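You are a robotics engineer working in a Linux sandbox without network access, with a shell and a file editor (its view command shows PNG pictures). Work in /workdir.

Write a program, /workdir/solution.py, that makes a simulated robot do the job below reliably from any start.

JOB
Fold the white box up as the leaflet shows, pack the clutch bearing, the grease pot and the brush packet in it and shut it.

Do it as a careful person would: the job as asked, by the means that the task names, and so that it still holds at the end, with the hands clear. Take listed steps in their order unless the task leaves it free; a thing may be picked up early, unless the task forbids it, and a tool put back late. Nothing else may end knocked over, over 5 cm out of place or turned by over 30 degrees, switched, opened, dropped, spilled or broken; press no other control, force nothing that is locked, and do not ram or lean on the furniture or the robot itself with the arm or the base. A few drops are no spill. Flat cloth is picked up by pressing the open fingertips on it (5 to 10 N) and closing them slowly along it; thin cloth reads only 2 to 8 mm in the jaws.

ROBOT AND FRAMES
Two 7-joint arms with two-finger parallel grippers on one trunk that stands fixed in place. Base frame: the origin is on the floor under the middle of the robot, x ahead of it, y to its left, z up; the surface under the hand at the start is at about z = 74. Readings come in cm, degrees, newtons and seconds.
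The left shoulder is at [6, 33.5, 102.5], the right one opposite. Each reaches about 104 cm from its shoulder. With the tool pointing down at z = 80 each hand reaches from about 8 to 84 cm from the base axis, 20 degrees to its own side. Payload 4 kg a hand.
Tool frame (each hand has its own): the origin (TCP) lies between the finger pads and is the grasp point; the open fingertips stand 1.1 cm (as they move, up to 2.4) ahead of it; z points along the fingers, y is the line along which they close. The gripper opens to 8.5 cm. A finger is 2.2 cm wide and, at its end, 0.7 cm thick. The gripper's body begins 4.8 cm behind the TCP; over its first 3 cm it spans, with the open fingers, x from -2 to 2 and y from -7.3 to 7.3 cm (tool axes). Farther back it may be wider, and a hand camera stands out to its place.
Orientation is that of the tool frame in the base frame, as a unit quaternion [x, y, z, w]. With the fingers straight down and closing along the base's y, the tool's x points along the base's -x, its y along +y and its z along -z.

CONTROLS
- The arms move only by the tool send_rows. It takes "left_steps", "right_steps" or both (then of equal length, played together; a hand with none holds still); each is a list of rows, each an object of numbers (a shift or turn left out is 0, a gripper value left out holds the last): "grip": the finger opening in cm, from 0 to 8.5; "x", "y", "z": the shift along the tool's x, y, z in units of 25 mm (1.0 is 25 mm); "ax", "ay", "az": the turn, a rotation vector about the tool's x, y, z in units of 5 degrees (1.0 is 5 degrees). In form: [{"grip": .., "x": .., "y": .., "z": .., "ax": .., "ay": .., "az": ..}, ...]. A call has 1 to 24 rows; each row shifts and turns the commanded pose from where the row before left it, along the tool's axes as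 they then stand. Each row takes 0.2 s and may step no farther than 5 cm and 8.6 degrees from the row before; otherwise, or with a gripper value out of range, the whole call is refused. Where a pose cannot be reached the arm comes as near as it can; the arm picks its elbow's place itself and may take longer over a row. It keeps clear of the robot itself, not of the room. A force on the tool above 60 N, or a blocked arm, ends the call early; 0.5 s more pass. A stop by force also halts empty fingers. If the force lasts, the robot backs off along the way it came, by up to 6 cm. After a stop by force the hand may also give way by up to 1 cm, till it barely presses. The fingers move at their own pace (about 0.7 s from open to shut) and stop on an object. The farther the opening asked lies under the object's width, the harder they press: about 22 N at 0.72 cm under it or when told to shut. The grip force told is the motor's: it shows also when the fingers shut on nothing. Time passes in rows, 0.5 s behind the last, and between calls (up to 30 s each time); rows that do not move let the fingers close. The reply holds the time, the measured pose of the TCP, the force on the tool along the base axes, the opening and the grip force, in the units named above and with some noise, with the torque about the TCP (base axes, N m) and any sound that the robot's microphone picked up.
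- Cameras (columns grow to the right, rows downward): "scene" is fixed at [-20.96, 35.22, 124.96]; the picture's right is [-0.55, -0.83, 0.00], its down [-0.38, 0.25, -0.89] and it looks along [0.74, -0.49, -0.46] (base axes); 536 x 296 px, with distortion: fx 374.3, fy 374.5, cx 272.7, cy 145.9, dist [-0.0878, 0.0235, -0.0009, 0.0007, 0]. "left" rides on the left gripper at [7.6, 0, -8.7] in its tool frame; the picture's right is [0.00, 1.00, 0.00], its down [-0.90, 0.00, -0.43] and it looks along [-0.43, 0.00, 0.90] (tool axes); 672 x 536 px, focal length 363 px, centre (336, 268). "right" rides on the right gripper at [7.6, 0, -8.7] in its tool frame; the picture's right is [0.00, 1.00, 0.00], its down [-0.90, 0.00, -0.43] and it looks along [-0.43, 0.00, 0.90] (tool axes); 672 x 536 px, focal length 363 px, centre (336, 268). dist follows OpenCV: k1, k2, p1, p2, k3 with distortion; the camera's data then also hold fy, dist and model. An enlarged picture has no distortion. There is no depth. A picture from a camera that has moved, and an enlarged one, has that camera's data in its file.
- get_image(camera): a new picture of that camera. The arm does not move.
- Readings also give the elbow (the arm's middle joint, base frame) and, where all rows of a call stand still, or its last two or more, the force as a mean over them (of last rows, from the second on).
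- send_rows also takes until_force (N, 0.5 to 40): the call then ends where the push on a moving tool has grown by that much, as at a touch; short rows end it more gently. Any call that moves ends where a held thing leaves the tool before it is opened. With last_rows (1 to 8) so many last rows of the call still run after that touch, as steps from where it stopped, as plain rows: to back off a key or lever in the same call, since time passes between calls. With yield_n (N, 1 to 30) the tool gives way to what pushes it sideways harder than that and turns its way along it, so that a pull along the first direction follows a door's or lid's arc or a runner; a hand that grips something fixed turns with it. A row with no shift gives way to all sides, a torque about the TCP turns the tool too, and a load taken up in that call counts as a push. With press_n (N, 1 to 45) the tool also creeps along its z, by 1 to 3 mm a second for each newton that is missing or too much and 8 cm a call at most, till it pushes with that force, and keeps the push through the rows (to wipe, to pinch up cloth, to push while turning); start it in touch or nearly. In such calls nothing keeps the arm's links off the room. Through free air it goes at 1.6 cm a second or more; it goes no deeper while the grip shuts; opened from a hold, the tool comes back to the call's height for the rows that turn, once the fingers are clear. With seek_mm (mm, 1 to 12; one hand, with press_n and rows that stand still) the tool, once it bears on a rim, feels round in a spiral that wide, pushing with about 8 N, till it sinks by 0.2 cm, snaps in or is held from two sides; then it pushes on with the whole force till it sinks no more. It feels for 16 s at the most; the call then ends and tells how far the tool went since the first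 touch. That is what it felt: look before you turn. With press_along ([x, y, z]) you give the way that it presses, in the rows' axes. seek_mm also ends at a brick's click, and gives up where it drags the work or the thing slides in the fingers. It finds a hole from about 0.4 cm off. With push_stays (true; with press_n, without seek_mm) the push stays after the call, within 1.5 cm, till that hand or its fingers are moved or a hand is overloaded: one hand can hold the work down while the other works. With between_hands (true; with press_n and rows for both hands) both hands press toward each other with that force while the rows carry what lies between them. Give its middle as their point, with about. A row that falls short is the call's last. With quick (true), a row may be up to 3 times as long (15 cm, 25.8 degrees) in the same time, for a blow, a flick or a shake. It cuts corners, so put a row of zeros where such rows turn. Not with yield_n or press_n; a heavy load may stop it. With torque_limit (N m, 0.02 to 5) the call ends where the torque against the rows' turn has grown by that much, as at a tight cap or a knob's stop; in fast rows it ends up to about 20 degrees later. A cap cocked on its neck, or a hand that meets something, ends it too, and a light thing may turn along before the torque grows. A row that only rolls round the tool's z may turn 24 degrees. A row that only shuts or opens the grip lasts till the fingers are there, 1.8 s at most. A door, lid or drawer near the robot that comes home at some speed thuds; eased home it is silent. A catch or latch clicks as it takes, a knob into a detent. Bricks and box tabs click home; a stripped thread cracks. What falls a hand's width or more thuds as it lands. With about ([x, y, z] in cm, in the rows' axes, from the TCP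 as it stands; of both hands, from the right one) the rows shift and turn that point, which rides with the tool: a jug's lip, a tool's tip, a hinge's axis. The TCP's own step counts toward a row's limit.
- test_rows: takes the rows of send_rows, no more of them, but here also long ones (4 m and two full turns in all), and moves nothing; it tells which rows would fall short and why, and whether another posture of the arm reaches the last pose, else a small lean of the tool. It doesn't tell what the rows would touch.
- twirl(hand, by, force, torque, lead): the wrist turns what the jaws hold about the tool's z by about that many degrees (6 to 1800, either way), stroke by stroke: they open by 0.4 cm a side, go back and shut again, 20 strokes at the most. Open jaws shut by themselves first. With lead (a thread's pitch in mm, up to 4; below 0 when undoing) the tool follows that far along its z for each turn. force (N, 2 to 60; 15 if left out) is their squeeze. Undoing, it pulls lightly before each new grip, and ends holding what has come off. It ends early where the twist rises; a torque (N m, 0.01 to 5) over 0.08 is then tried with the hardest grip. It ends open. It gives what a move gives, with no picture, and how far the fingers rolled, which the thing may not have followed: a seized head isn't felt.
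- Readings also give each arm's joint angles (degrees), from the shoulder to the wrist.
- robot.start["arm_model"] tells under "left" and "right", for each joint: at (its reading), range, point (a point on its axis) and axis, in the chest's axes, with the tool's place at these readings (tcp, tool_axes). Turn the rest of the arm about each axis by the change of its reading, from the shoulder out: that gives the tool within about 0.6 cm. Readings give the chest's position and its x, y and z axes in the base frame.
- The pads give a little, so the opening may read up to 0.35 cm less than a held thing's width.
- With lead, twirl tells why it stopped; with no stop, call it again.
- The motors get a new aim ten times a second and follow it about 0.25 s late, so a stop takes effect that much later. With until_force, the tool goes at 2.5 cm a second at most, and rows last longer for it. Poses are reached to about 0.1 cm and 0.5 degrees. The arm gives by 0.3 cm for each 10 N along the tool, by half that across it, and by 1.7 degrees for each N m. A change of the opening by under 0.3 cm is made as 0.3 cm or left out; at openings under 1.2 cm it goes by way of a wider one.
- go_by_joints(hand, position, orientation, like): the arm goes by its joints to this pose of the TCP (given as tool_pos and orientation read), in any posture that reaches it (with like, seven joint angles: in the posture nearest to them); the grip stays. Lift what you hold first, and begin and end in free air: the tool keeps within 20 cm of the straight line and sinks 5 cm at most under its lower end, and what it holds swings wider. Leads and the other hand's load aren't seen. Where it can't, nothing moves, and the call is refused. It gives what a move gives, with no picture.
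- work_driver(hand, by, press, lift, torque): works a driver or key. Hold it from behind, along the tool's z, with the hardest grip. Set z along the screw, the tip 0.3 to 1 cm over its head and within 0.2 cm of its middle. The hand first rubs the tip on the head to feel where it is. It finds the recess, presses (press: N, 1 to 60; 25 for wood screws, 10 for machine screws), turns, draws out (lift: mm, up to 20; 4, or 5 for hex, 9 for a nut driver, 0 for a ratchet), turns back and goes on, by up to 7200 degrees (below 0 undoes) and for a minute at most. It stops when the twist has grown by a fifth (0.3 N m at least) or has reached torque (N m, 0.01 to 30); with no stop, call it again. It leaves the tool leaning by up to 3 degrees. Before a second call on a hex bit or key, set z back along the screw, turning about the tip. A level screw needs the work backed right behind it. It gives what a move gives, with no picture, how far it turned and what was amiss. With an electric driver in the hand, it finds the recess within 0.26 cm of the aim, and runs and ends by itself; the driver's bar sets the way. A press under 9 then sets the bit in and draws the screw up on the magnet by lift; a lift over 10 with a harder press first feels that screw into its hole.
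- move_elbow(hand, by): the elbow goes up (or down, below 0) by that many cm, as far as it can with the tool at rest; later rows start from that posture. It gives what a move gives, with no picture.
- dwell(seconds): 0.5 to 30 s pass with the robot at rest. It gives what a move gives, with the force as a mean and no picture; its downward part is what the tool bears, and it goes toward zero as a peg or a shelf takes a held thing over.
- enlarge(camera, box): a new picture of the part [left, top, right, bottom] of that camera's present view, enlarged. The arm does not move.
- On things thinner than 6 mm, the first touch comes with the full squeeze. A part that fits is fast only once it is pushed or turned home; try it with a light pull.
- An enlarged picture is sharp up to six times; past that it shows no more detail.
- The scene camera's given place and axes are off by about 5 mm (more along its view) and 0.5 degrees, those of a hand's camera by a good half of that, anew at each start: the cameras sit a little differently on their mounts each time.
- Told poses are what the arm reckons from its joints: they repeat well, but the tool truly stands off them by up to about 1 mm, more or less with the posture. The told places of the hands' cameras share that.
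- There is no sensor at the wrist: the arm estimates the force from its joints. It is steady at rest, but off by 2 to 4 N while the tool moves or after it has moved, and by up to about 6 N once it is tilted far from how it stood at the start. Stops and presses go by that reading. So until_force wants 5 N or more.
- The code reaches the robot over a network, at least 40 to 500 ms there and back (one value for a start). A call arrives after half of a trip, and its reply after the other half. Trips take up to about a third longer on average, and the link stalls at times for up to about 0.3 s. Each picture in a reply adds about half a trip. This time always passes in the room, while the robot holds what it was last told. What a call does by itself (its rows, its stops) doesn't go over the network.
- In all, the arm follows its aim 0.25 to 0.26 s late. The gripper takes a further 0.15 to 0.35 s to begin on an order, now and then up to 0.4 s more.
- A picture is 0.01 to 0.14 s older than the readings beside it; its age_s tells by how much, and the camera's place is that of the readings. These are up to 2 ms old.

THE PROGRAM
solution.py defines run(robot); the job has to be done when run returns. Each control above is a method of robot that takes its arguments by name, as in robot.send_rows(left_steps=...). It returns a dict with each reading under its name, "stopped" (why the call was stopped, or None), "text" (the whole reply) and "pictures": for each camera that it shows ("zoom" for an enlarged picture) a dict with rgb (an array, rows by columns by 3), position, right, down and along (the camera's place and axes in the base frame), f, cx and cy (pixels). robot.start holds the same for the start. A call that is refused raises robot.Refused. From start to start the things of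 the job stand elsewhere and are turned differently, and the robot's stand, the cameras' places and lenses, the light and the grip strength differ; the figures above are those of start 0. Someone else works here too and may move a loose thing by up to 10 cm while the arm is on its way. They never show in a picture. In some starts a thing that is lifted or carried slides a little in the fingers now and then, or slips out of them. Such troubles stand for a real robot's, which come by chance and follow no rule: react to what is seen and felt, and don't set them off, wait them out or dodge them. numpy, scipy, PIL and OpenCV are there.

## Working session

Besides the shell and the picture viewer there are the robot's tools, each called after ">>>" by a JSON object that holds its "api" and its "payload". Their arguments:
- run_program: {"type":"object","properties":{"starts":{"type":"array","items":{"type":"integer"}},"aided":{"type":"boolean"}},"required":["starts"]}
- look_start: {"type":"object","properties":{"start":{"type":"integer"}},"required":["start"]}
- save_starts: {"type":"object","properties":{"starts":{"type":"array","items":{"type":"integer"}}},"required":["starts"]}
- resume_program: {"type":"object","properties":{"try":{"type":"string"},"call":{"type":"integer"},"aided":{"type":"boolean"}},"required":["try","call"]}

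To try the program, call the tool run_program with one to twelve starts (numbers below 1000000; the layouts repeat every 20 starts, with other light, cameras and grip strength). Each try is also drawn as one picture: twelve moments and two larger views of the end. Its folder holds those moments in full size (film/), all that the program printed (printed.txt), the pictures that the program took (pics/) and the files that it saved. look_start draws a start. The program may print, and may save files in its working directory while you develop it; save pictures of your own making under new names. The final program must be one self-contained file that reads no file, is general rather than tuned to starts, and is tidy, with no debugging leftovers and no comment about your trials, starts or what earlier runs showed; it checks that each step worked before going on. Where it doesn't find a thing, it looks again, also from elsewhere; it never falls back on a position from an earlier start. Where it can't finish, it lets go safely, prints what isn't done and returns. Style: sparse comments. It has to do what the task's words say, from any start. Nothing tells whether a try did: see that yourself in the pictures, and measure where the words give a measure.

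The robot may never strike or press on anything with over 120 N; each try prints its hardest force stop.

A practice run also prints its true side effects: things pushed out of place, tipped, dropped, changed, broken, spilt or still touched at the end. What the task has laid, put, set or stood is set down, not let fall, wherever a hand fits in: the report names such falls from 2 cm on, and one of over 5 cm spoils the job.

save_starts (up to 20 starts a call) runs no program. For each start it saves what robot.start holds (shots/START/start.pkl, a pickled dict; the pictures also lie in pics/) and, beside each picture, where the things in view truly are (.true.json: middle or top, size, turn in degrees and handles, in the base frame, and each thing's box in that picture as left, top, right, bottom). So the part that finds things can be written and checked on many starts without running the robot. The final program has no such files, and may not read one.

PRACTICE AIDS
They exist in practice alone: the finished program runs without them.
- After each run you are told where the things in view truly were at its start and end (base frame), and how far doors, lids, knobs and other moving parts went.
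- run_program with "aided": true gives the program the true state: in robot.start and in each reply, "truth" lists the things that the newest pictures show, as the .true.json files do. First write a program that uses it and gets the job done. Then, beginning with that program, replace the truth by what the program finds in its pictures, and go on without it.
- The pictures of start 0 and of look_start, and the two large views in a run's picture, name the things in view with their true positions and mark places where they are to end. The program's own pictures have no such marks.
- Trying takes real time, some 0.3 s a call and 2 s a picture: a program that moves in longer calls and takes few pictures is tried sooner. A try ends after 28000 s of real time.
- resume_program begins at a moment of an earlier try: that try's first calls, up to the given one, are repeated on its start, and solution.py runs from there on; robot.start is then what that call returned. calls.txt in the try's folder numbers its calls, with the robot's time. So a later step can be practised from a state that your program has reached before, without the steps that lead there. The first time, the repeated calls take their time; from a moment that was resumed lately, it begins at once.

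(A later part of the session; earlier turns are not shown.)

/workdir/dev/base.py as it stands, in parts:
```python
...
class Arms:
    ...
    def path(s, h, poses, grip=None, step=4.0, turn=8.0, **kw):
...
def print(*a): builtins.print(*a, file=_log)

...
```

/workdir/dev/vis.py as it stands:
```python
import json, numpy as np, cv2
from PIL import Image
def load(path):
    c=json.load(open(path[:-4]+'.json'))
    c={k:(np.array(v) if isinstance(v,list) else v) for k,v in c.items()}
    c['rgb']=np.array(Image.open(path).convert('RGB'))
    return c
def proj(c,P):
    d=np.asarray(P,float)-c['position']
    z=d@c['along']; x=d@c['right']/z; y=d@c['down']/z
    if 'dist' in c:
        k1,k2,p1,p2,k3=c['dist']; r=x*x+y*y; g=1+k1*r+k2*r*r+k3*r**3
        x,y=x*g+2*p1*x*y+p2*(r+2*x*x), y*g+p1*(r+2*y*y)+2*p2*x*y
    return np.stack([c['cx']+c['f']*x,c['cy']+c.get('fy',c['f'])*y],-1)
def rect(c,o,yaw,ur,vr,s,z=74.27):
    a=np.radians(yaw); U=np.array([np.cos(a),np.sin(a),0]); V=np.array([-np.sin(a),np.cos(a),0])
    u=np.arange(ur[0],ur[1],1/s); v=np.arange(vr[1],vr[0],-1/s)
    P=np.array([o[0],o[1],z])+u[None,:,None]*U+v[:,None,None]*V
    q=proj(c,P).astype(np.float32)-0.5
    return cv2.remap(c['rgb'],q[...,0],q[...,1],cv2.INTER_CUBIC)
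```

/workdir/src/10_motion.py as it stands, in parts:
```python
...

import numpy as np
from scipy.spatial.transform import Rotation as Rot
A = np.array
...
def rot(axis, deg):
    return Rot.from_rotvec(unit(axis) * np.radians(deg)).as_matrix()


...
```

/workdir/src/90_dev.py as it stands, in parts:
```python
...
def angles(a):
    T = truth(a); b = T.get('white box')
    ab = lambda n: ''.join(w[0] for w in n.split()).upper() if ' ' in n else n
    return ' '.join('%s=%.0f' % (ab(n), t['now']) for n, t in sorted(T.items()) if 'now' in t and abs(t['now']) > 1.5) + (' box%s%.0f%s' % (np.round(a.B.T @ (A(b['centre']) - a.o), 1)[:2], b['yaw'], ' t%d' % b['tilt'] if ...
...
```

View /workdir/tmp/a.png

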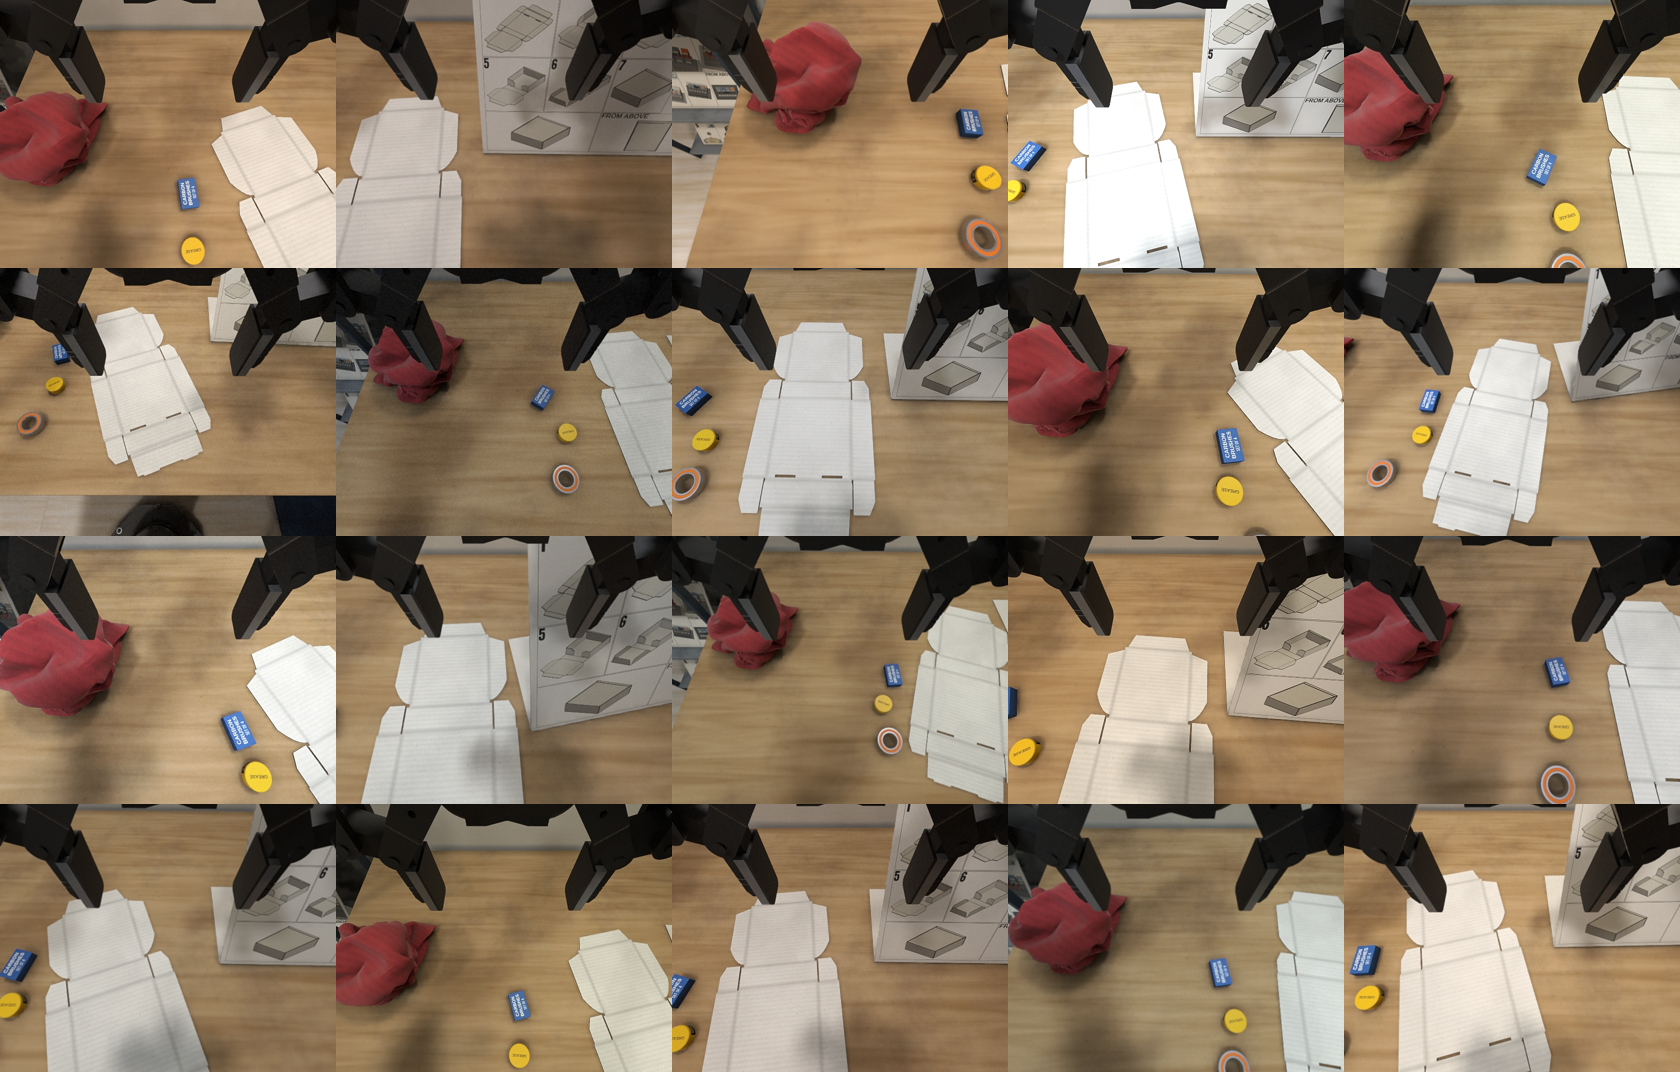

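```bash
cd /workdir && python3 - <<'E'
import sys; sys.path.insert(0,'dev')
from vis import *
import glob
c=load('shots/7/pics/000_right.png')
T={t['name']:t for t in json.load(open('shots/7/pics/000_right.true.json'))['things']}
b=T['white box']
im=rect(c,b['centre'],b['yaw']+90,(-19,33),(-13,13),26)
for u in range(-18,33): cv2.line(im,(int((u+19)*26),0),(int((u+19)*26),12 if u%5 else 676),(0,0,255) if u%5 else (0,200,255),1)
for v in range(-12,13): cv2.line(im,(0,int((13-v)*26)),(12 if v%5 else 1352,int((13-v)*26)),(0,0,255) if v%5 else (0,200,255),1)
Image.fromarray(im).save('tmp/a.png')
for i in range(20):
  for h in ('left','right'):
    c=load(f'shots/{i}/pics/000_{h}.png'); T={t['name']:t for t in json.load(open(f'shots/{i}/pics/000_{h}.true.json'))['things']}
    def col(P):
        x,y=proj(c,P).astype(int)
        if not(3<x<668 and 3<y<532): return '   -         '
        r,g,b=c['rgb'][y-1:y+2,x-1:x+2].reshape(-1,3).mean(0); return '%3d %5.2f %5.2f'%((r+g+b)/3,(r-b)/(r+b),(2*g-r-b)/(r+g+b))
    if h=='left' and 'grease pot' in T and 'clutch bearing' in T and 'brush packet' in T:
        p=np.array(T['grease pot']['centre']); be=np.array(T['clutch bearing']['centre']); k=np.array(T['brush packet']['centre'])
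        print(i,'wood',col(p+[0,8,-.9]),'| pot',col(p+[1.2,0,.9]),'| seal',col(be+[1.95,0,.9]),'| steel',col(be+[2.5,0,.9]),'| pack',col(k+[0,0,.9]))
E
```

```text
0 wood 116  0.28  0.00 | pot 165  0.64  0.18 | seal    -          | steel    -          | pack 195 -0.08 -0.02
1 wood 113  0.26  0.02 | pot 140  0.58  0.17 | seal 116  0.50 -0.09 | steel 170  0.00 -0.02 | pack 168 -0.12 -0.02
2 wood 151  0.29  0.02 | pot 162  0.72  0.20 | seal 134  0.65 -0.09 | steel 132  0.07 -0.00 | pack 113 -0.21 -0.05
3 wood 175  0.17  0.02 | pot 188  0.53  0.23 | seal    -          | steel    -          | pack 209 -0.10 -0.00
4 wood 156  0.23  0.03 | pot 180  0.53  0.19 | seal 181  0.17 -0.03 | steel  91  0.25  0.02 | pack 209 -0.08  0.00
5 wood 107  0.24  0.02 | pot 139  0.38  0.11 | seal 129  0.33 -0.07 | steel 104  0.17  0.01 | pack 137 -0.12 -0.02
6 wood 124  0.22  0.03 | pot 142  0.51  0.16 | seal  73  0.05  0.00 | steel 117  0.40 -0.07 | pack  93 -0.29 -0.05
7 wood 156  0.22  0.03 | pot 187  0.41  0.16 | seal 217  0.03 -0.00 | steel 157  0.38 -0.05 | pack 180 -0.12 -0.02
8 wood 138  0.25  0.03 | pot 163  0.58  0.20 | seal    -          | steel    -          | pack 176 -0.12 -0.01
9 wood 129  0.25  0.02 | pot 149  0.61  0.19 | seal 167  0.00 -0.02 | steel 125  0.51 -0.08 | pack 184 -0.12 -0.02
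10 wood 166  0.20  0.01 | pot 174  0.59  0.23 | seal    -          | steel    -          | pack 175 -0.22 -0.03
11 wood 113  0.24  0.02 | pot 150  0.60  0.21 | seal    -          | steel    -          | pack 160 -0.19 -0.03
12 wood 114  0.27  0.03 | pot 157  0.43  0.13 | seal 172  0.02 -0.00 | steel 128  0.41 -0.07 | pack 156 -0.13 -0.01
13 wood 142  0.26  0.04 | pot 166  0.60  0.20 | seal 141  0.20 -0.03 | steel 156  0.19 -0.03 | pack 119 -0.37 -0.05
14 wood 129  0.22  0.01 | pot 162  0.47  0.14 | seal 123  0.58 -0.08 | steel 134  0.01 -0.01 | pack 180 -0.09 -0.02
15 wood 114  0.25  0.02 | pot 169  0.41  0.14 | seal 225  0.02 -0.02 | steel 177  0.18 -0.04 | pack 151 -0.12 -0.02
16 wood 120  0.27  0.03 | pot 151  0.60  0.19 | seal    -          | steel    -          | pack 115 -0.33 -0.03
18 wood 134  0.21  0.04 | pot 154  0.57  0.21 | seal 150  0.12 -0.04 | steel 160  0.10 -0.04 | pack 177 -0.14 -0.01
19 wood 151  0.23  0.03 | pot 158  0.61  0.21 | seal 133  0.54 -0.06 | steel  83  0.16  0.01 | pack 148 -0.24 -0.04
```

View /workdir/tmp/a.png

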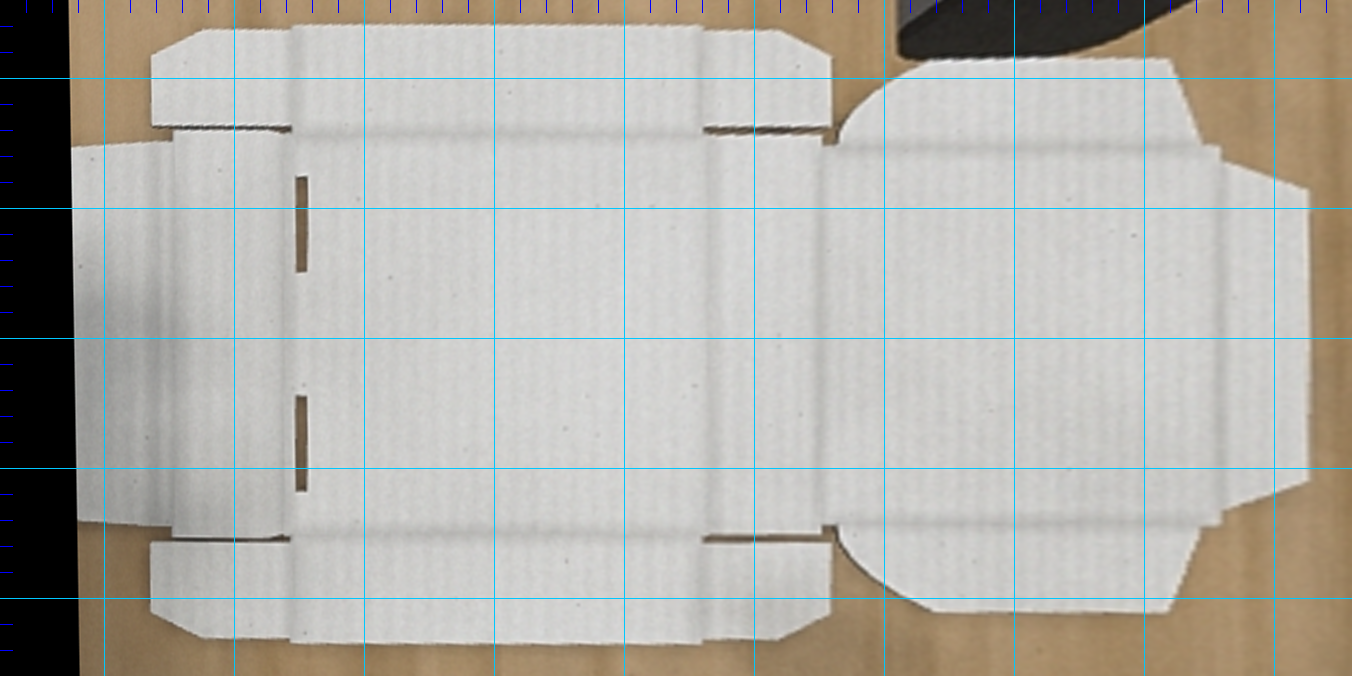

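```bash
cd /workdir && cat > src/20_vision.py <<'E'

TABLE, CARD, SIDE_V, END_U, WALL, TALL = 74., .25, 7.7, 8.15, 4.17, 1.8
ITEMS = {'clutch bearing': (5.2, 5.2), 'grease pot': (4., 4.), 'brush packet': (5.5, 3.4)}


def both_halves(half):
    return half + [(u, -v) for u, v in half[::-1]]


# The blank as the leaflet draws it, in cm from the middle of its floor: u toward the lid, v to the left.
# Each panel: the panel it hangs on, a point of its crease, the way it lies from there, its outline.
PANELS = {
    'floor': (None, None, None, both_halves([(-END_U, SIDE_V), (END_U, SIDE_V)])),
    'front': ('floor', (-END_U, 0), -X, both_halves([(-12.4, 7.8), (-END_U, 7.8)])),
    'rim': ('front', (-12.4, 0), -X, both_halves([(-13.05, 7.45), (-12.4, 7.45)])),
    'inner': ('rim', (-13.05, 0), -X, both_halves([(-17.08, 2.5), (-17.38, 2.6), (-17.38, 5.75), (-17.08, 5.85), (-17.08, 7.1), (-13.05, 7.45)])),
    'back': ('floor', (END_U, 0), X, both_halves([(END_U, 7.7), (12.35, 7.7)])),
    'lid': ('back', (12.35, 0), X, both_halves([(12.35, 7.3), (27.7, 7.3)])),
    'flap': ('lid', (27.6, 0), X, both_halves([(27.6, 6.75), (31.12, 5.6)])),
}
for _s, _n in ((1, 'left'), (-1, 'right')):
    for _name, _parent, _at, _out, _outline in (
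            ('side', 'floor', (0, SIDE_V), Y, [(-7.85, SIDE_V), (-7.85, 11.87), (7.85, 11.87), (7.85, SIDE_V)]),
            ('front ear', _n + ' side', (-7.85, 9), -X, [(-7.85, 7.97), (-13.3, 7.97), (-13.3, 10.7), (-11.25, 11.7), (-7.85, 11.7)]),
            ('back ear', _n + ' side', (7.85, 9), X, [(7.85, 7.97), (12.8, 7.97), (12.8, 10.7), (10.7, 11.7), (7.85, 11.7)]),
            ('wing', 'lid', (20, 7.2), Y, [(13, 7.2), (13.3, 8.1), (14, 9), (15.3, 9.95), (16.8, 10.65), (25.8, 10.65), (27.03, 7.2)])):
        PANELS[f'{_n} {_name}'] = (_parent, (_at[0], _s * _at[1]), _out * [1, _s, 1], [(u, _s * v) for u, v in _outline])


def placed(state):
    """Each panel's rotation and offset from the flat blank to the room; state holds x, y, yaw and the creases' angles."""
    out = {}
    for name, (parent, at, way, _) in PANELS.items():
        if parent is None:
            out[name] = rot(Z, state['yaw']), A([state['x'], state['y'], TABLE + CARD / 2])
        else:
            (R, t), fold, at = out[parent], rot(np.cross(way, Z), state.get(name, 0)), A([*at, 0])
            out[name] = R @ fold, t + R @ (at - fold @ at)
    return out


class View:
    """A hand camera's picture, sorted into wood, card and the things' colours."""

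    def __init__(self, pic, mount):
        self.at, self.axes = A(pic['position'], float), A([pic[k] for k in ('right', 'down', 'along')], float)
        self.f, self.middle, self.mount = pic['f'], A([pic['cx'], pic['cy']]) - .5, mount
        rgb = np.asarray(pic['rgb'], np.float32)
        self.blue = cv2.GaussianBlur(rgb[..., 2], (0, 0), .6)
        r, g, b = np.moveaxis(cv2.GaussianBlur(rgb, (0, 0), 1), 2, 0)
        light, warm, green = (r + g + b) / 3, (r - b) / (r + b + 10), (2 * g - r - b) / (r + g + b + 10)
        typical = lambda layer, where, default: float(np.median(layer[where])) if where.sum() > 500 else default
        rough = (warm > .13) & (warm < .42) & (abs(green - .02) < .06) & (light > 50)
        light /= typical(light, rough, 130)
        green -= typical(green, rough, .02)
        brown = typical(warm, rough, .24)
        white = typical(warm, (light > 1.05) & (abs(warm - brown + .24) < .13), brown - .23)
        tint = (warm - white) / (brown - white)
        self.seen = light > .45
        self.wood = (light > .3) & (tint > .62) & (tint < 1.7) & (abs(green) < .05)
        self.card = self.seen & (tint > -.4) & (tint < .55) & (abs(green) < .07)
        self.colours = {'clutch bearing': self.seen & (tint > 1.25) & (green < -.055) & (green > -.2),
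                        'grease pot': self.seen & (tint > 1.25) & (green > .07),
                        'brush packet': (light > .2) & (tint < -.65)}

    def pixels(self, points, mount=None):
        mount = self.mount if mount is None else mount
        p = ((points - self.at) @ self.axes.T - mount[:3]) @ Rot.from_rotvec(np.radians(mount[3:])).as_matrix()
        return self.middle + self.f * p[..., :2] / np.maximum(p[..., 2:], 1e-2)

    @staticmethod
    def sample(layer, px):
        px = np.clip(px, -9, 2000).astype(np.float32)
        return cv2.remap(layer.astype(np.float32), px[..., 0], px[..., 1], cv2.INTER_LINEAR)

    def faces(self, state):
        """For each panel, the outline of the face turned to the camera: on the flat blank, and in the room."""
        out = {}
        for name, (R, t) in placed(state).items():
            flat = A([(u, v, np.sign((self.at - t) @ R[:, 2]) * CARD / 2) for u, v in PANELS[name][3]])
            out[name] = flat, flat @ R.T + t
        return out

    def shape(self, state):
        return fill(self.card.shape, [self.pixels(room) for _, room in self.faces(state).values()])

    def match(self, state):
        inside = self.shape(state)
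        return int(self.card[inside].sum()) - int(self.wood[inside].sum())

    def edges(self, state, span):
        """Where card gives way to wood near the box's outline: (panel, points on the blank, pixels, normals, points tried)."""
        shape, found = self.shape(state), []
        steps = np.arange(-span - 5, span + 5.1, .5)
        for name, (flat, room) in self.faces(state).items():
            ends = np.roll(flat, -1, 0)
            part = [(i, k) for i, d in enumerate(np.linalg.norm(ends - flat, axis=1)) for k in np.arange(.3, d - .25, .5) / d]
            i, k = A([i for i, _ in part]), A([[k] for _, k in part])
            corners = self.pixels(room)
            along = (np.roll(corners, -1, 0) - corners)[i]
            normal = along[:, ::-1] * [1, -1] / (np.linalg.norm(along, axis=1, keepdims=True) + 1e-9)
            px = self.pixels(room[i] + k * (np.roll(room, -1, 0) - room)[i])
            one, other = (self.sample(shape, px[:, None] + s * normal[:, None] * A([[2.5], [4], [6]])).mean(1) for s in (1, -1))
            normal *= np.sign(other - one)[:, None]
            line = px[:, None] + normal[:, None] * steps[:, None]
            card, wood = (uniform_filter1d(self.sample(layer, line), 5, axis=1) for layer in (self.card, self.wood))
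            drop = -np.gradient(self.sample(self.blue, line), axis=1)[:, 10:-10]
            score = drop * (card[:, 2:-18] > .7) * (wood[:, 18:-2] > .7) * np.exp(-.5 * (steps[10:-10] / span) ** 2)
            weight = np.maximum(drop - .3 * drop.max(1, keepdims=True), 0) * (abs(np.arange(drop.shape[1]) - score.argmax(1)[:, None]) <= 4)
            outer = (abs(one - other) > .9) & (card[:, 10:-10] + wood[:, 10:-10] > .9).any(1)
            good = outer & (score.max(1) > 2) & (weight.sum(1) > 0)
            shift = (weight @ steps[10:-10])[good] / weight.sum(1)[good]
            found.append((name, (flat[i] + k * (ends - flat)[i])[good], px[good] + normal[good] * shift[:, None], normal[good], outer.sum()))
        return found


def fill(size, polygons):
    mask = np.zeros(size, np.uint8)
    for p in polygons:
        cv2.fillPoly(mask, [np.round(np.clip(p, -3000, 3000) * 8).astype(np.int32)], 1, shift=3)
    return mask > 0


def fit(views, state, free=(), mount=None):
    """Fits the box's place, the free creases and, if given, the views' camera mount to the outline.
    Gives the new state and the share of the visible outline that agrees with it."""
    names = ['x', 'y', 'yaw', *free]
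    state, n, share = dict(state), len(names), 0
    for span in (14, 7, 4, 3):
        edges = [(v, *e) for v in views for e in v.edges(state, span)]
        start = A([*(state.get(k, 0) for k in names), 0, *(() if mount is None else mount)], float)

        def misses(p):
            at = placed({**state, **dict(zip(names, p))})
            return np.concatenate([((v.pixels(flat @ at[name][0].T + at[name][1], None if mount is None else p[n + 1:]) - px) * normal).sum(1) + p[n]
                                   for v, name, flat, px, normal, _ in edges])

        def cost(p):
            stay = (p - start)[:n] / [2, 2, 5, *[25] * len(free)]
            return np.concatenate([misses(p), stay, [p[n]], p[n + 1:] / .5])

        p = least_squares(cost, start, loss='soft_l1' if span > 4 else 'cauchy', f_scale=span / 6).x
        state.update(zip(names, map(float, p)))
        if mount is not None:
            mount[:] = p[n + 1:]
        share = (abs(misses(p)) < 1.5).sum() / max(60, sum(e[-1] for e in edges))
    return state, share


def grid(middle, half, cell, z):
    """Level points round a middle, rows along x and columns along y."""
    x, y = (m + np.arange(-round(half / cell), round(half / cell) + 1) * cell for m in middle)
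    return np.stack([*np.meshgrid(x, y, indexing='ij'), np.full((len(x), len(y)), z)], -1)


def search(views, state, far, turn):
    """The place and turn, within these bounds of the given ones, at which the box's shape fits best."""
    cell, middle = .4, (state['x'], state['y'])
    points = grid(middle, far + 38, cell, TABLE + CARD)
    seen = sum(v.sample(v.card * 1. - v.wood, v.pixels(points)) for v in views).clip(-1, 1)
    eye, n, best = views[0].at, round(38 / cell), (-np.inf, state)
    for yaw in state['yaw'] + np.arange(-turn, turn + 1, 2.):
        rooms = [room for _, room in views[0].faces({**state, 'yaw': yaw}).values()]
        shadows = [eye + (p - eye) * (TABLE + CARD - eye[2]) / (p[:, 2:] - eye[2]) for p in rooms]
        shape = fill((2 * n + 1,) * 2, [((p[:, :2] - middle) / cell + n)[:, ::-1] for p in shadows]).astype(np.float32)
        _, score, _, (j, i) = cv2.minMaxLoc(cv2.matchTemplate(seen, 2 * shape - cv2.dilate(shape, np.ones((11, 11))), cv2.TM_CCORR))
        if score > best[0]:
            best = score, {**state, 'x': points[i + n, j + n, 0], 'y': points[i + n, j + n, 1], 'yaw': yaw}
    return best[1]


def find_item(view, name, near, far, base=TABLE):
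    """A thing's middle and the turn of its long side, or None."""
    ring, cell = name == 'clutch bearing', .12
    points = grid(near, far + 4, cell, base + (TALL if ring else TALL / 2))
    px = view.pixels(points)
    mask = cv2.morphologyEx((view.sample(view.colours[name], px) > .5).astype(np.uint8), cv2.MORPH_CLOSE, np.ones((5, 5)))
    shown = view.sample(np.ones(view.seen.shape), px)
    best = 1.6, None
    for outline in cv2.findContours(mask, cv2.RETR_EXTERNAL, cv2.CHAIN_APPROX_NONE)[0]:
        hull = cv2.convexHull(outline)
        corners = cv2.boxPoints(cv2.minAreaRect(hull))[:, ::-1] * cell
        long, short = sorted(np.diff(corners[:3], axis=0), key=np.linalg.norm, reverse=True)
        middle = points[0, 0, :2] + corners.mean(0)
        sheer = 0 if ring else TALL * np.linalg.norm(middle - view.at[:2]) / (view.at[2] - base)
        over = np.linalg.norm([long, short], axis=1) - A(ITEMS[name]) + .75 * ring
        wrong = np.sum(np.maximum(-over, 0) + np.maximum(over - sheer, 0))
        whole = shown[cv2.dilate(fill(mask.shape, [hull[:, 0]]).astype(np.uint8), np.ones((5, 5))) > 0].min() > .5 if wrong < best[0] else False
        if whole:
            best = wrong, (middle, np.degrees(np.arctan2(long[1], long[0])))
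    return best[1]
E
sed -i 's/^import numpy as np$/import cv2\nimport numpy as np\nfrom scipy.ndimage import uniform_filter1d\nfrom scipy.optimize import least_squares/' src/10_motion.py
cat > dev/lib.py <<'E'
import sys,json,glob,time,pickle
sys.path.insert(0,'/workdir/dev')
from vis import load
from PIL import Image, ImageDraw
exec(open('/workdir/src/10_motion.py').read()+open('/workdir/src/20_vision.py').read())
np.set_printoptions(precision=2, suppress=True, linewidth=200)
def overlay(v,rgb,state,span=4):
    im=np.ascontiguousarray(rgb.copy())
    for _,room in v.faces(state).values(): cv2.polylines(im,[np.round(v.pixels(room).clip(-3000,3000)*8).astype(np.int32)],True,(0,160,255),1,cv2.LINE_AA,3)
    for name,flat,px,n,_ in v.edges(state,span):
        for p in px: cv2.circle(im,tuple(np.round(p).astype(int)),1,(255,0,0),-1)
    return im
def classes(v):
    im=np.zeros(v.card.shape+(3,),np.uint8); im[v.seen]=(90,0,90); im[v.wood]=(120,80,30); im[v.card]=255
    for k,c in zip(ITEMS,((255,0,0),(255,255,0),(0,0,255))): im[v.colours[k]]=c
    return im
def sheet(ims,cols,w=448,path='/workdir/tmp/a.png'):
    h=int(w*536/672); W=Image.new('RGB',(w*cols,h*((len(ims)+cols-1)//cols)))
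    for i,im in enumerate(ims): W.paste(Image.fromarray(im).resize((w,h),Image.LANCZOS),(w*(i%cols),h*(i//cols)))
    W.save(path)
E
cat > dev/t1.py <<'E'
from lib import *
ims=[]
for i in range(20):
    st=pickle.load(open(f'/workdir/shots/{i}/start.pkl','rb')); T={}
    for f in glob.glob(f'/workdir/shots/{i}/pics/*.true.json'):
        for t in json.load(open(f))['things']: T[t['name']]=t
    t0=time.time()
    V=[View(st['pictures'][h],np.zeros(6)) for h in ('right','left')]
    s=search(V,dict(x=45,y=-10,yaw=0),28,44); s2,sh=fit(V,s)
    b=T['white box']; tr=A([*b['centre'][:2],b['yaw']+90]); g=lambda s:A([s['x'],s['y'],s['yaw']])-tr
    out=[]
    for n in ITEMS:
        r=find_item(V[1],n,(45,15),35)
        out.append('none' if r is None else '%s'%(r[0]-T[n]['centre'][:2])+(' %.0f'%((r[1]-T[n]['yaw']+90)%180-90) if 'pack' in n else '') if n in T else 'extra')
    print(i,g(s),g(s2),'%.2f'%sh,out,'%.1fs'%(time.time()-t0))
    if i in (1,6,13,18): ims+=[classes(V[0]),classes(V[1]),overlay(V[0],st['pictures']['right']['rgb'],s2)]
sheet(ims,3)
E
cd dev && python3 t1.py
```

```text
0 [ 0.5 -0.3  1. ] [0.2  0.18 0.06] 0.75 ['none', '[ 0.14 -0.14]', '[ 0.36 -0.06] -1'] 0.5s
1 [ 0.3 -0.1  2. ] [0.47 0.33 0.3 ] 0.51 ['none', '[ 0.12 -0.18]', '[ 0.22 -0.22] -1'] 0.5s
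2 [0.1 0.  1. ] [0.11 0.23 0.3 ] 0.88 ['[ 0.02 -0.36]', '[ 0.05 -0.95]', '[ 0.36 -0.66] -1'] 0.5s
3 [0.3 0.  0. ] [-0.32  0.    0.72] 0.64 ['none', '[ 0.76 -0.3 ]', '[ 0.81 -0.2 ] -0'] 0.4s
4 [ 0.3 -0.1 -1. ] [ 0.22 -0.29 -0.83] 0.62 ['none', '[-0.17 -0.45]', '[ 0.09 -0.24] -1'] 0.5s
5 [-0.1  0.1 -1. ] [-0.2   0.07 -0.48] 0.74 ['[-0.26 -0.1 ]', '[-0.03 -0.15]', '[ 0.08 -0.14] -0'] 0.5s
6 [0.7 0.5 1. ] [0.56 0.6  0.32] 0.71 ['[0.68 0.46]', '[0.61 0.33]', '[0.64 0.39] 0'] 0.5s
7 [ 0.4 -0.1 -1. ] [ 0.19  0.16 -0.09] 0.58 ['[ 0.32 -0.22]', '[ 0.56 -0.32]', '[ 0.65 -0.14] 0'] 0.5s
8 [ 0.1  0.4 -1. ] [-0.04  0.48 -0.08] 0.65 ['none', '[0.22 0.08]', '[0.35 0.18] -1'] 0.5s
9 [ 0.1 -0.1  0. ] [-0.03 -0.02 -0.05] 0.88 ['none', '[ 0.26 -0.28]', '[ 0.27 -0.26] -1'] 0.4s
10 [ 0.2  0.1 -1. ] [ 0.06 -0.41  0.33] 0.72 ['none', '[-0.07 -0.5 ]', '[ 0.1  -0.32] -0'] 0.5s
11 [ 0.3  0.4 -1. ] [0.18 0.09 0.1 ] 0.60 ['none', '[-0.21 -0.38]', '[ 0.1  -0.36] 0'] 0.5s
12 [0.3 0.  0. ] [0.25 0.09 0.32] 0.79 ['[0.48 0.12]', '[0.38 0.  ]', '[0.48 0.05] -0'] 0.5s
13 [0.2 0.  1. ] [0.36 0.37 0.14] 0.66 ['none', '[ 0.4  -0.66]', '[ 0.6  -0.38] 1'] 0.4s
14 [ 0.1 -0.1  0. ] [-0.07 -0.23  0.47] 0.68 ['none', '[0.   0.14]', '[-0.01  0.15] 0'] 0.5s
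15 [0.8 0.3 1. ] [ 0.1   0.48 -0.06] 0.68 ['[0.25 0.2 ]', '[0.42 0.06]', '[0.42 0.11] -1'] 0.5s
16 [0.4 0.3 0. ] [-0.41  0.37  0.16] 0.59 ['none', '[ 0.86 -0.18]', '[ 0.8  -0.17] 0'] 0.5s
17 [ 0.5 -0.2  0. ] [ 0.34 -0.03 -0.28] 0.97 ['none', 'none', '[ 0.33 -0.15] -0'] 0.4s
18 [0.1 0.1 1. ] [-0.1   0.03  0.04] 0.76 ['none', '[0.24 0.04]', '[0.18 0.18] -0'] 0.5s
19 [-0.1  0.2  0. ] [-0.68  0.15  0.18] 0.57 ['none', '[-0.01 -0.72]', '[ 0.09 -0.43] 0'] 0.5s
```

View /workdir/tmp/a.png

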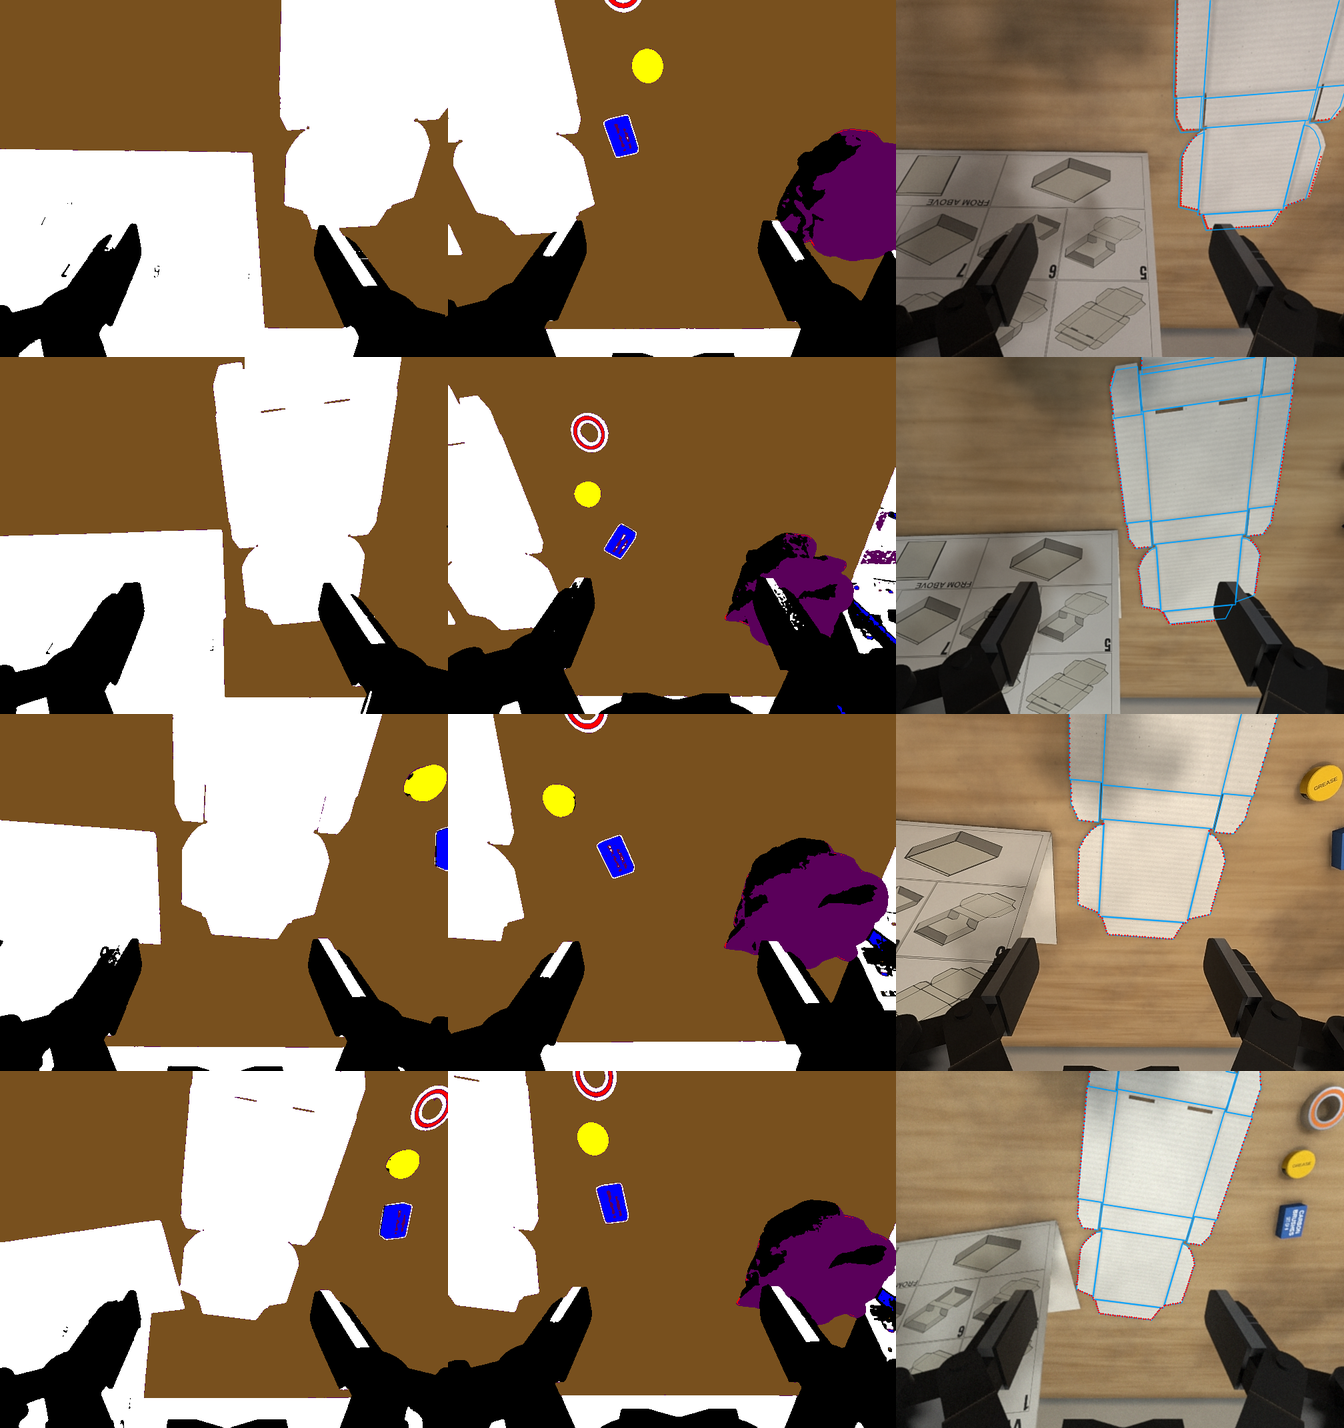

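```bash
cd /workdir && python3 - <<'E'
s=open('src/20_vision.py').read()
s=s.replace("None if mount is None else p[n + 1:]) - px)","p[n + 1:] if v.mount is mount else None) - px)")
s=s.replace("if given, the views' camera mount to the outline","if given, that camera mount to the outline")
open('src/20_vision.py','w').write(s)
import pickle,numpy as np
st=pickle.load(open('shots/0/start.pkl','rb'))
m=st['arm_model']['left']
print({k:(v if k!='joints' else None) for k,v in m.items()} if isinstance(m,dict) else m)
for j in m['joints']: print(j)
E
cat runs/027_start14/printed.txt | head -5
```

```text
{'at': [-5.32, 27.8, -37.64, 77.65, 16.78, 80.14, 148.04], 'range': [[-175.0, 175.0], [-126.0, 126.0], [-175.0, 175.0], [2.0, 145.0], [-175.0, 175.0], [-117.0, 117.0], [-175.0, 175.0]], 'point': [[6.0, 33.0, -12.84], [5.95, 33.54, 0.0], [15.66, 35.08, 18.61], [25.13, 35.45, 37.4], [42.26, 24.05, 34.01], [51.11, 18.52, 32.19], [51.09, 18.5, 15.44]], 'axis': [[0.0, 0.0, -1.0], [-0.0927, 0.9957, 0.0], [0.4644, 0.0432, 0.8846], [0.4645, 0.8385, -0.2848], [0.8359, -0.5213, -0.1716], [0.5291, 0.8486, -0.0004], [-0.0005, -0.0002, -1.0]], 'slides': [False, False, False, False, False, False, False], 'tcp': [51.08, 18.5, 1.24], 'tool_axes': [[-1.0, -0.0003, 0.0005], [-0.0003, 1.0, -0.0002], [-0.0005, -0.0002, -1.0]]}Traceback (most recent call last):
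  File "<stdin>", line 9, in <module>
KeyError: 'joints'
```

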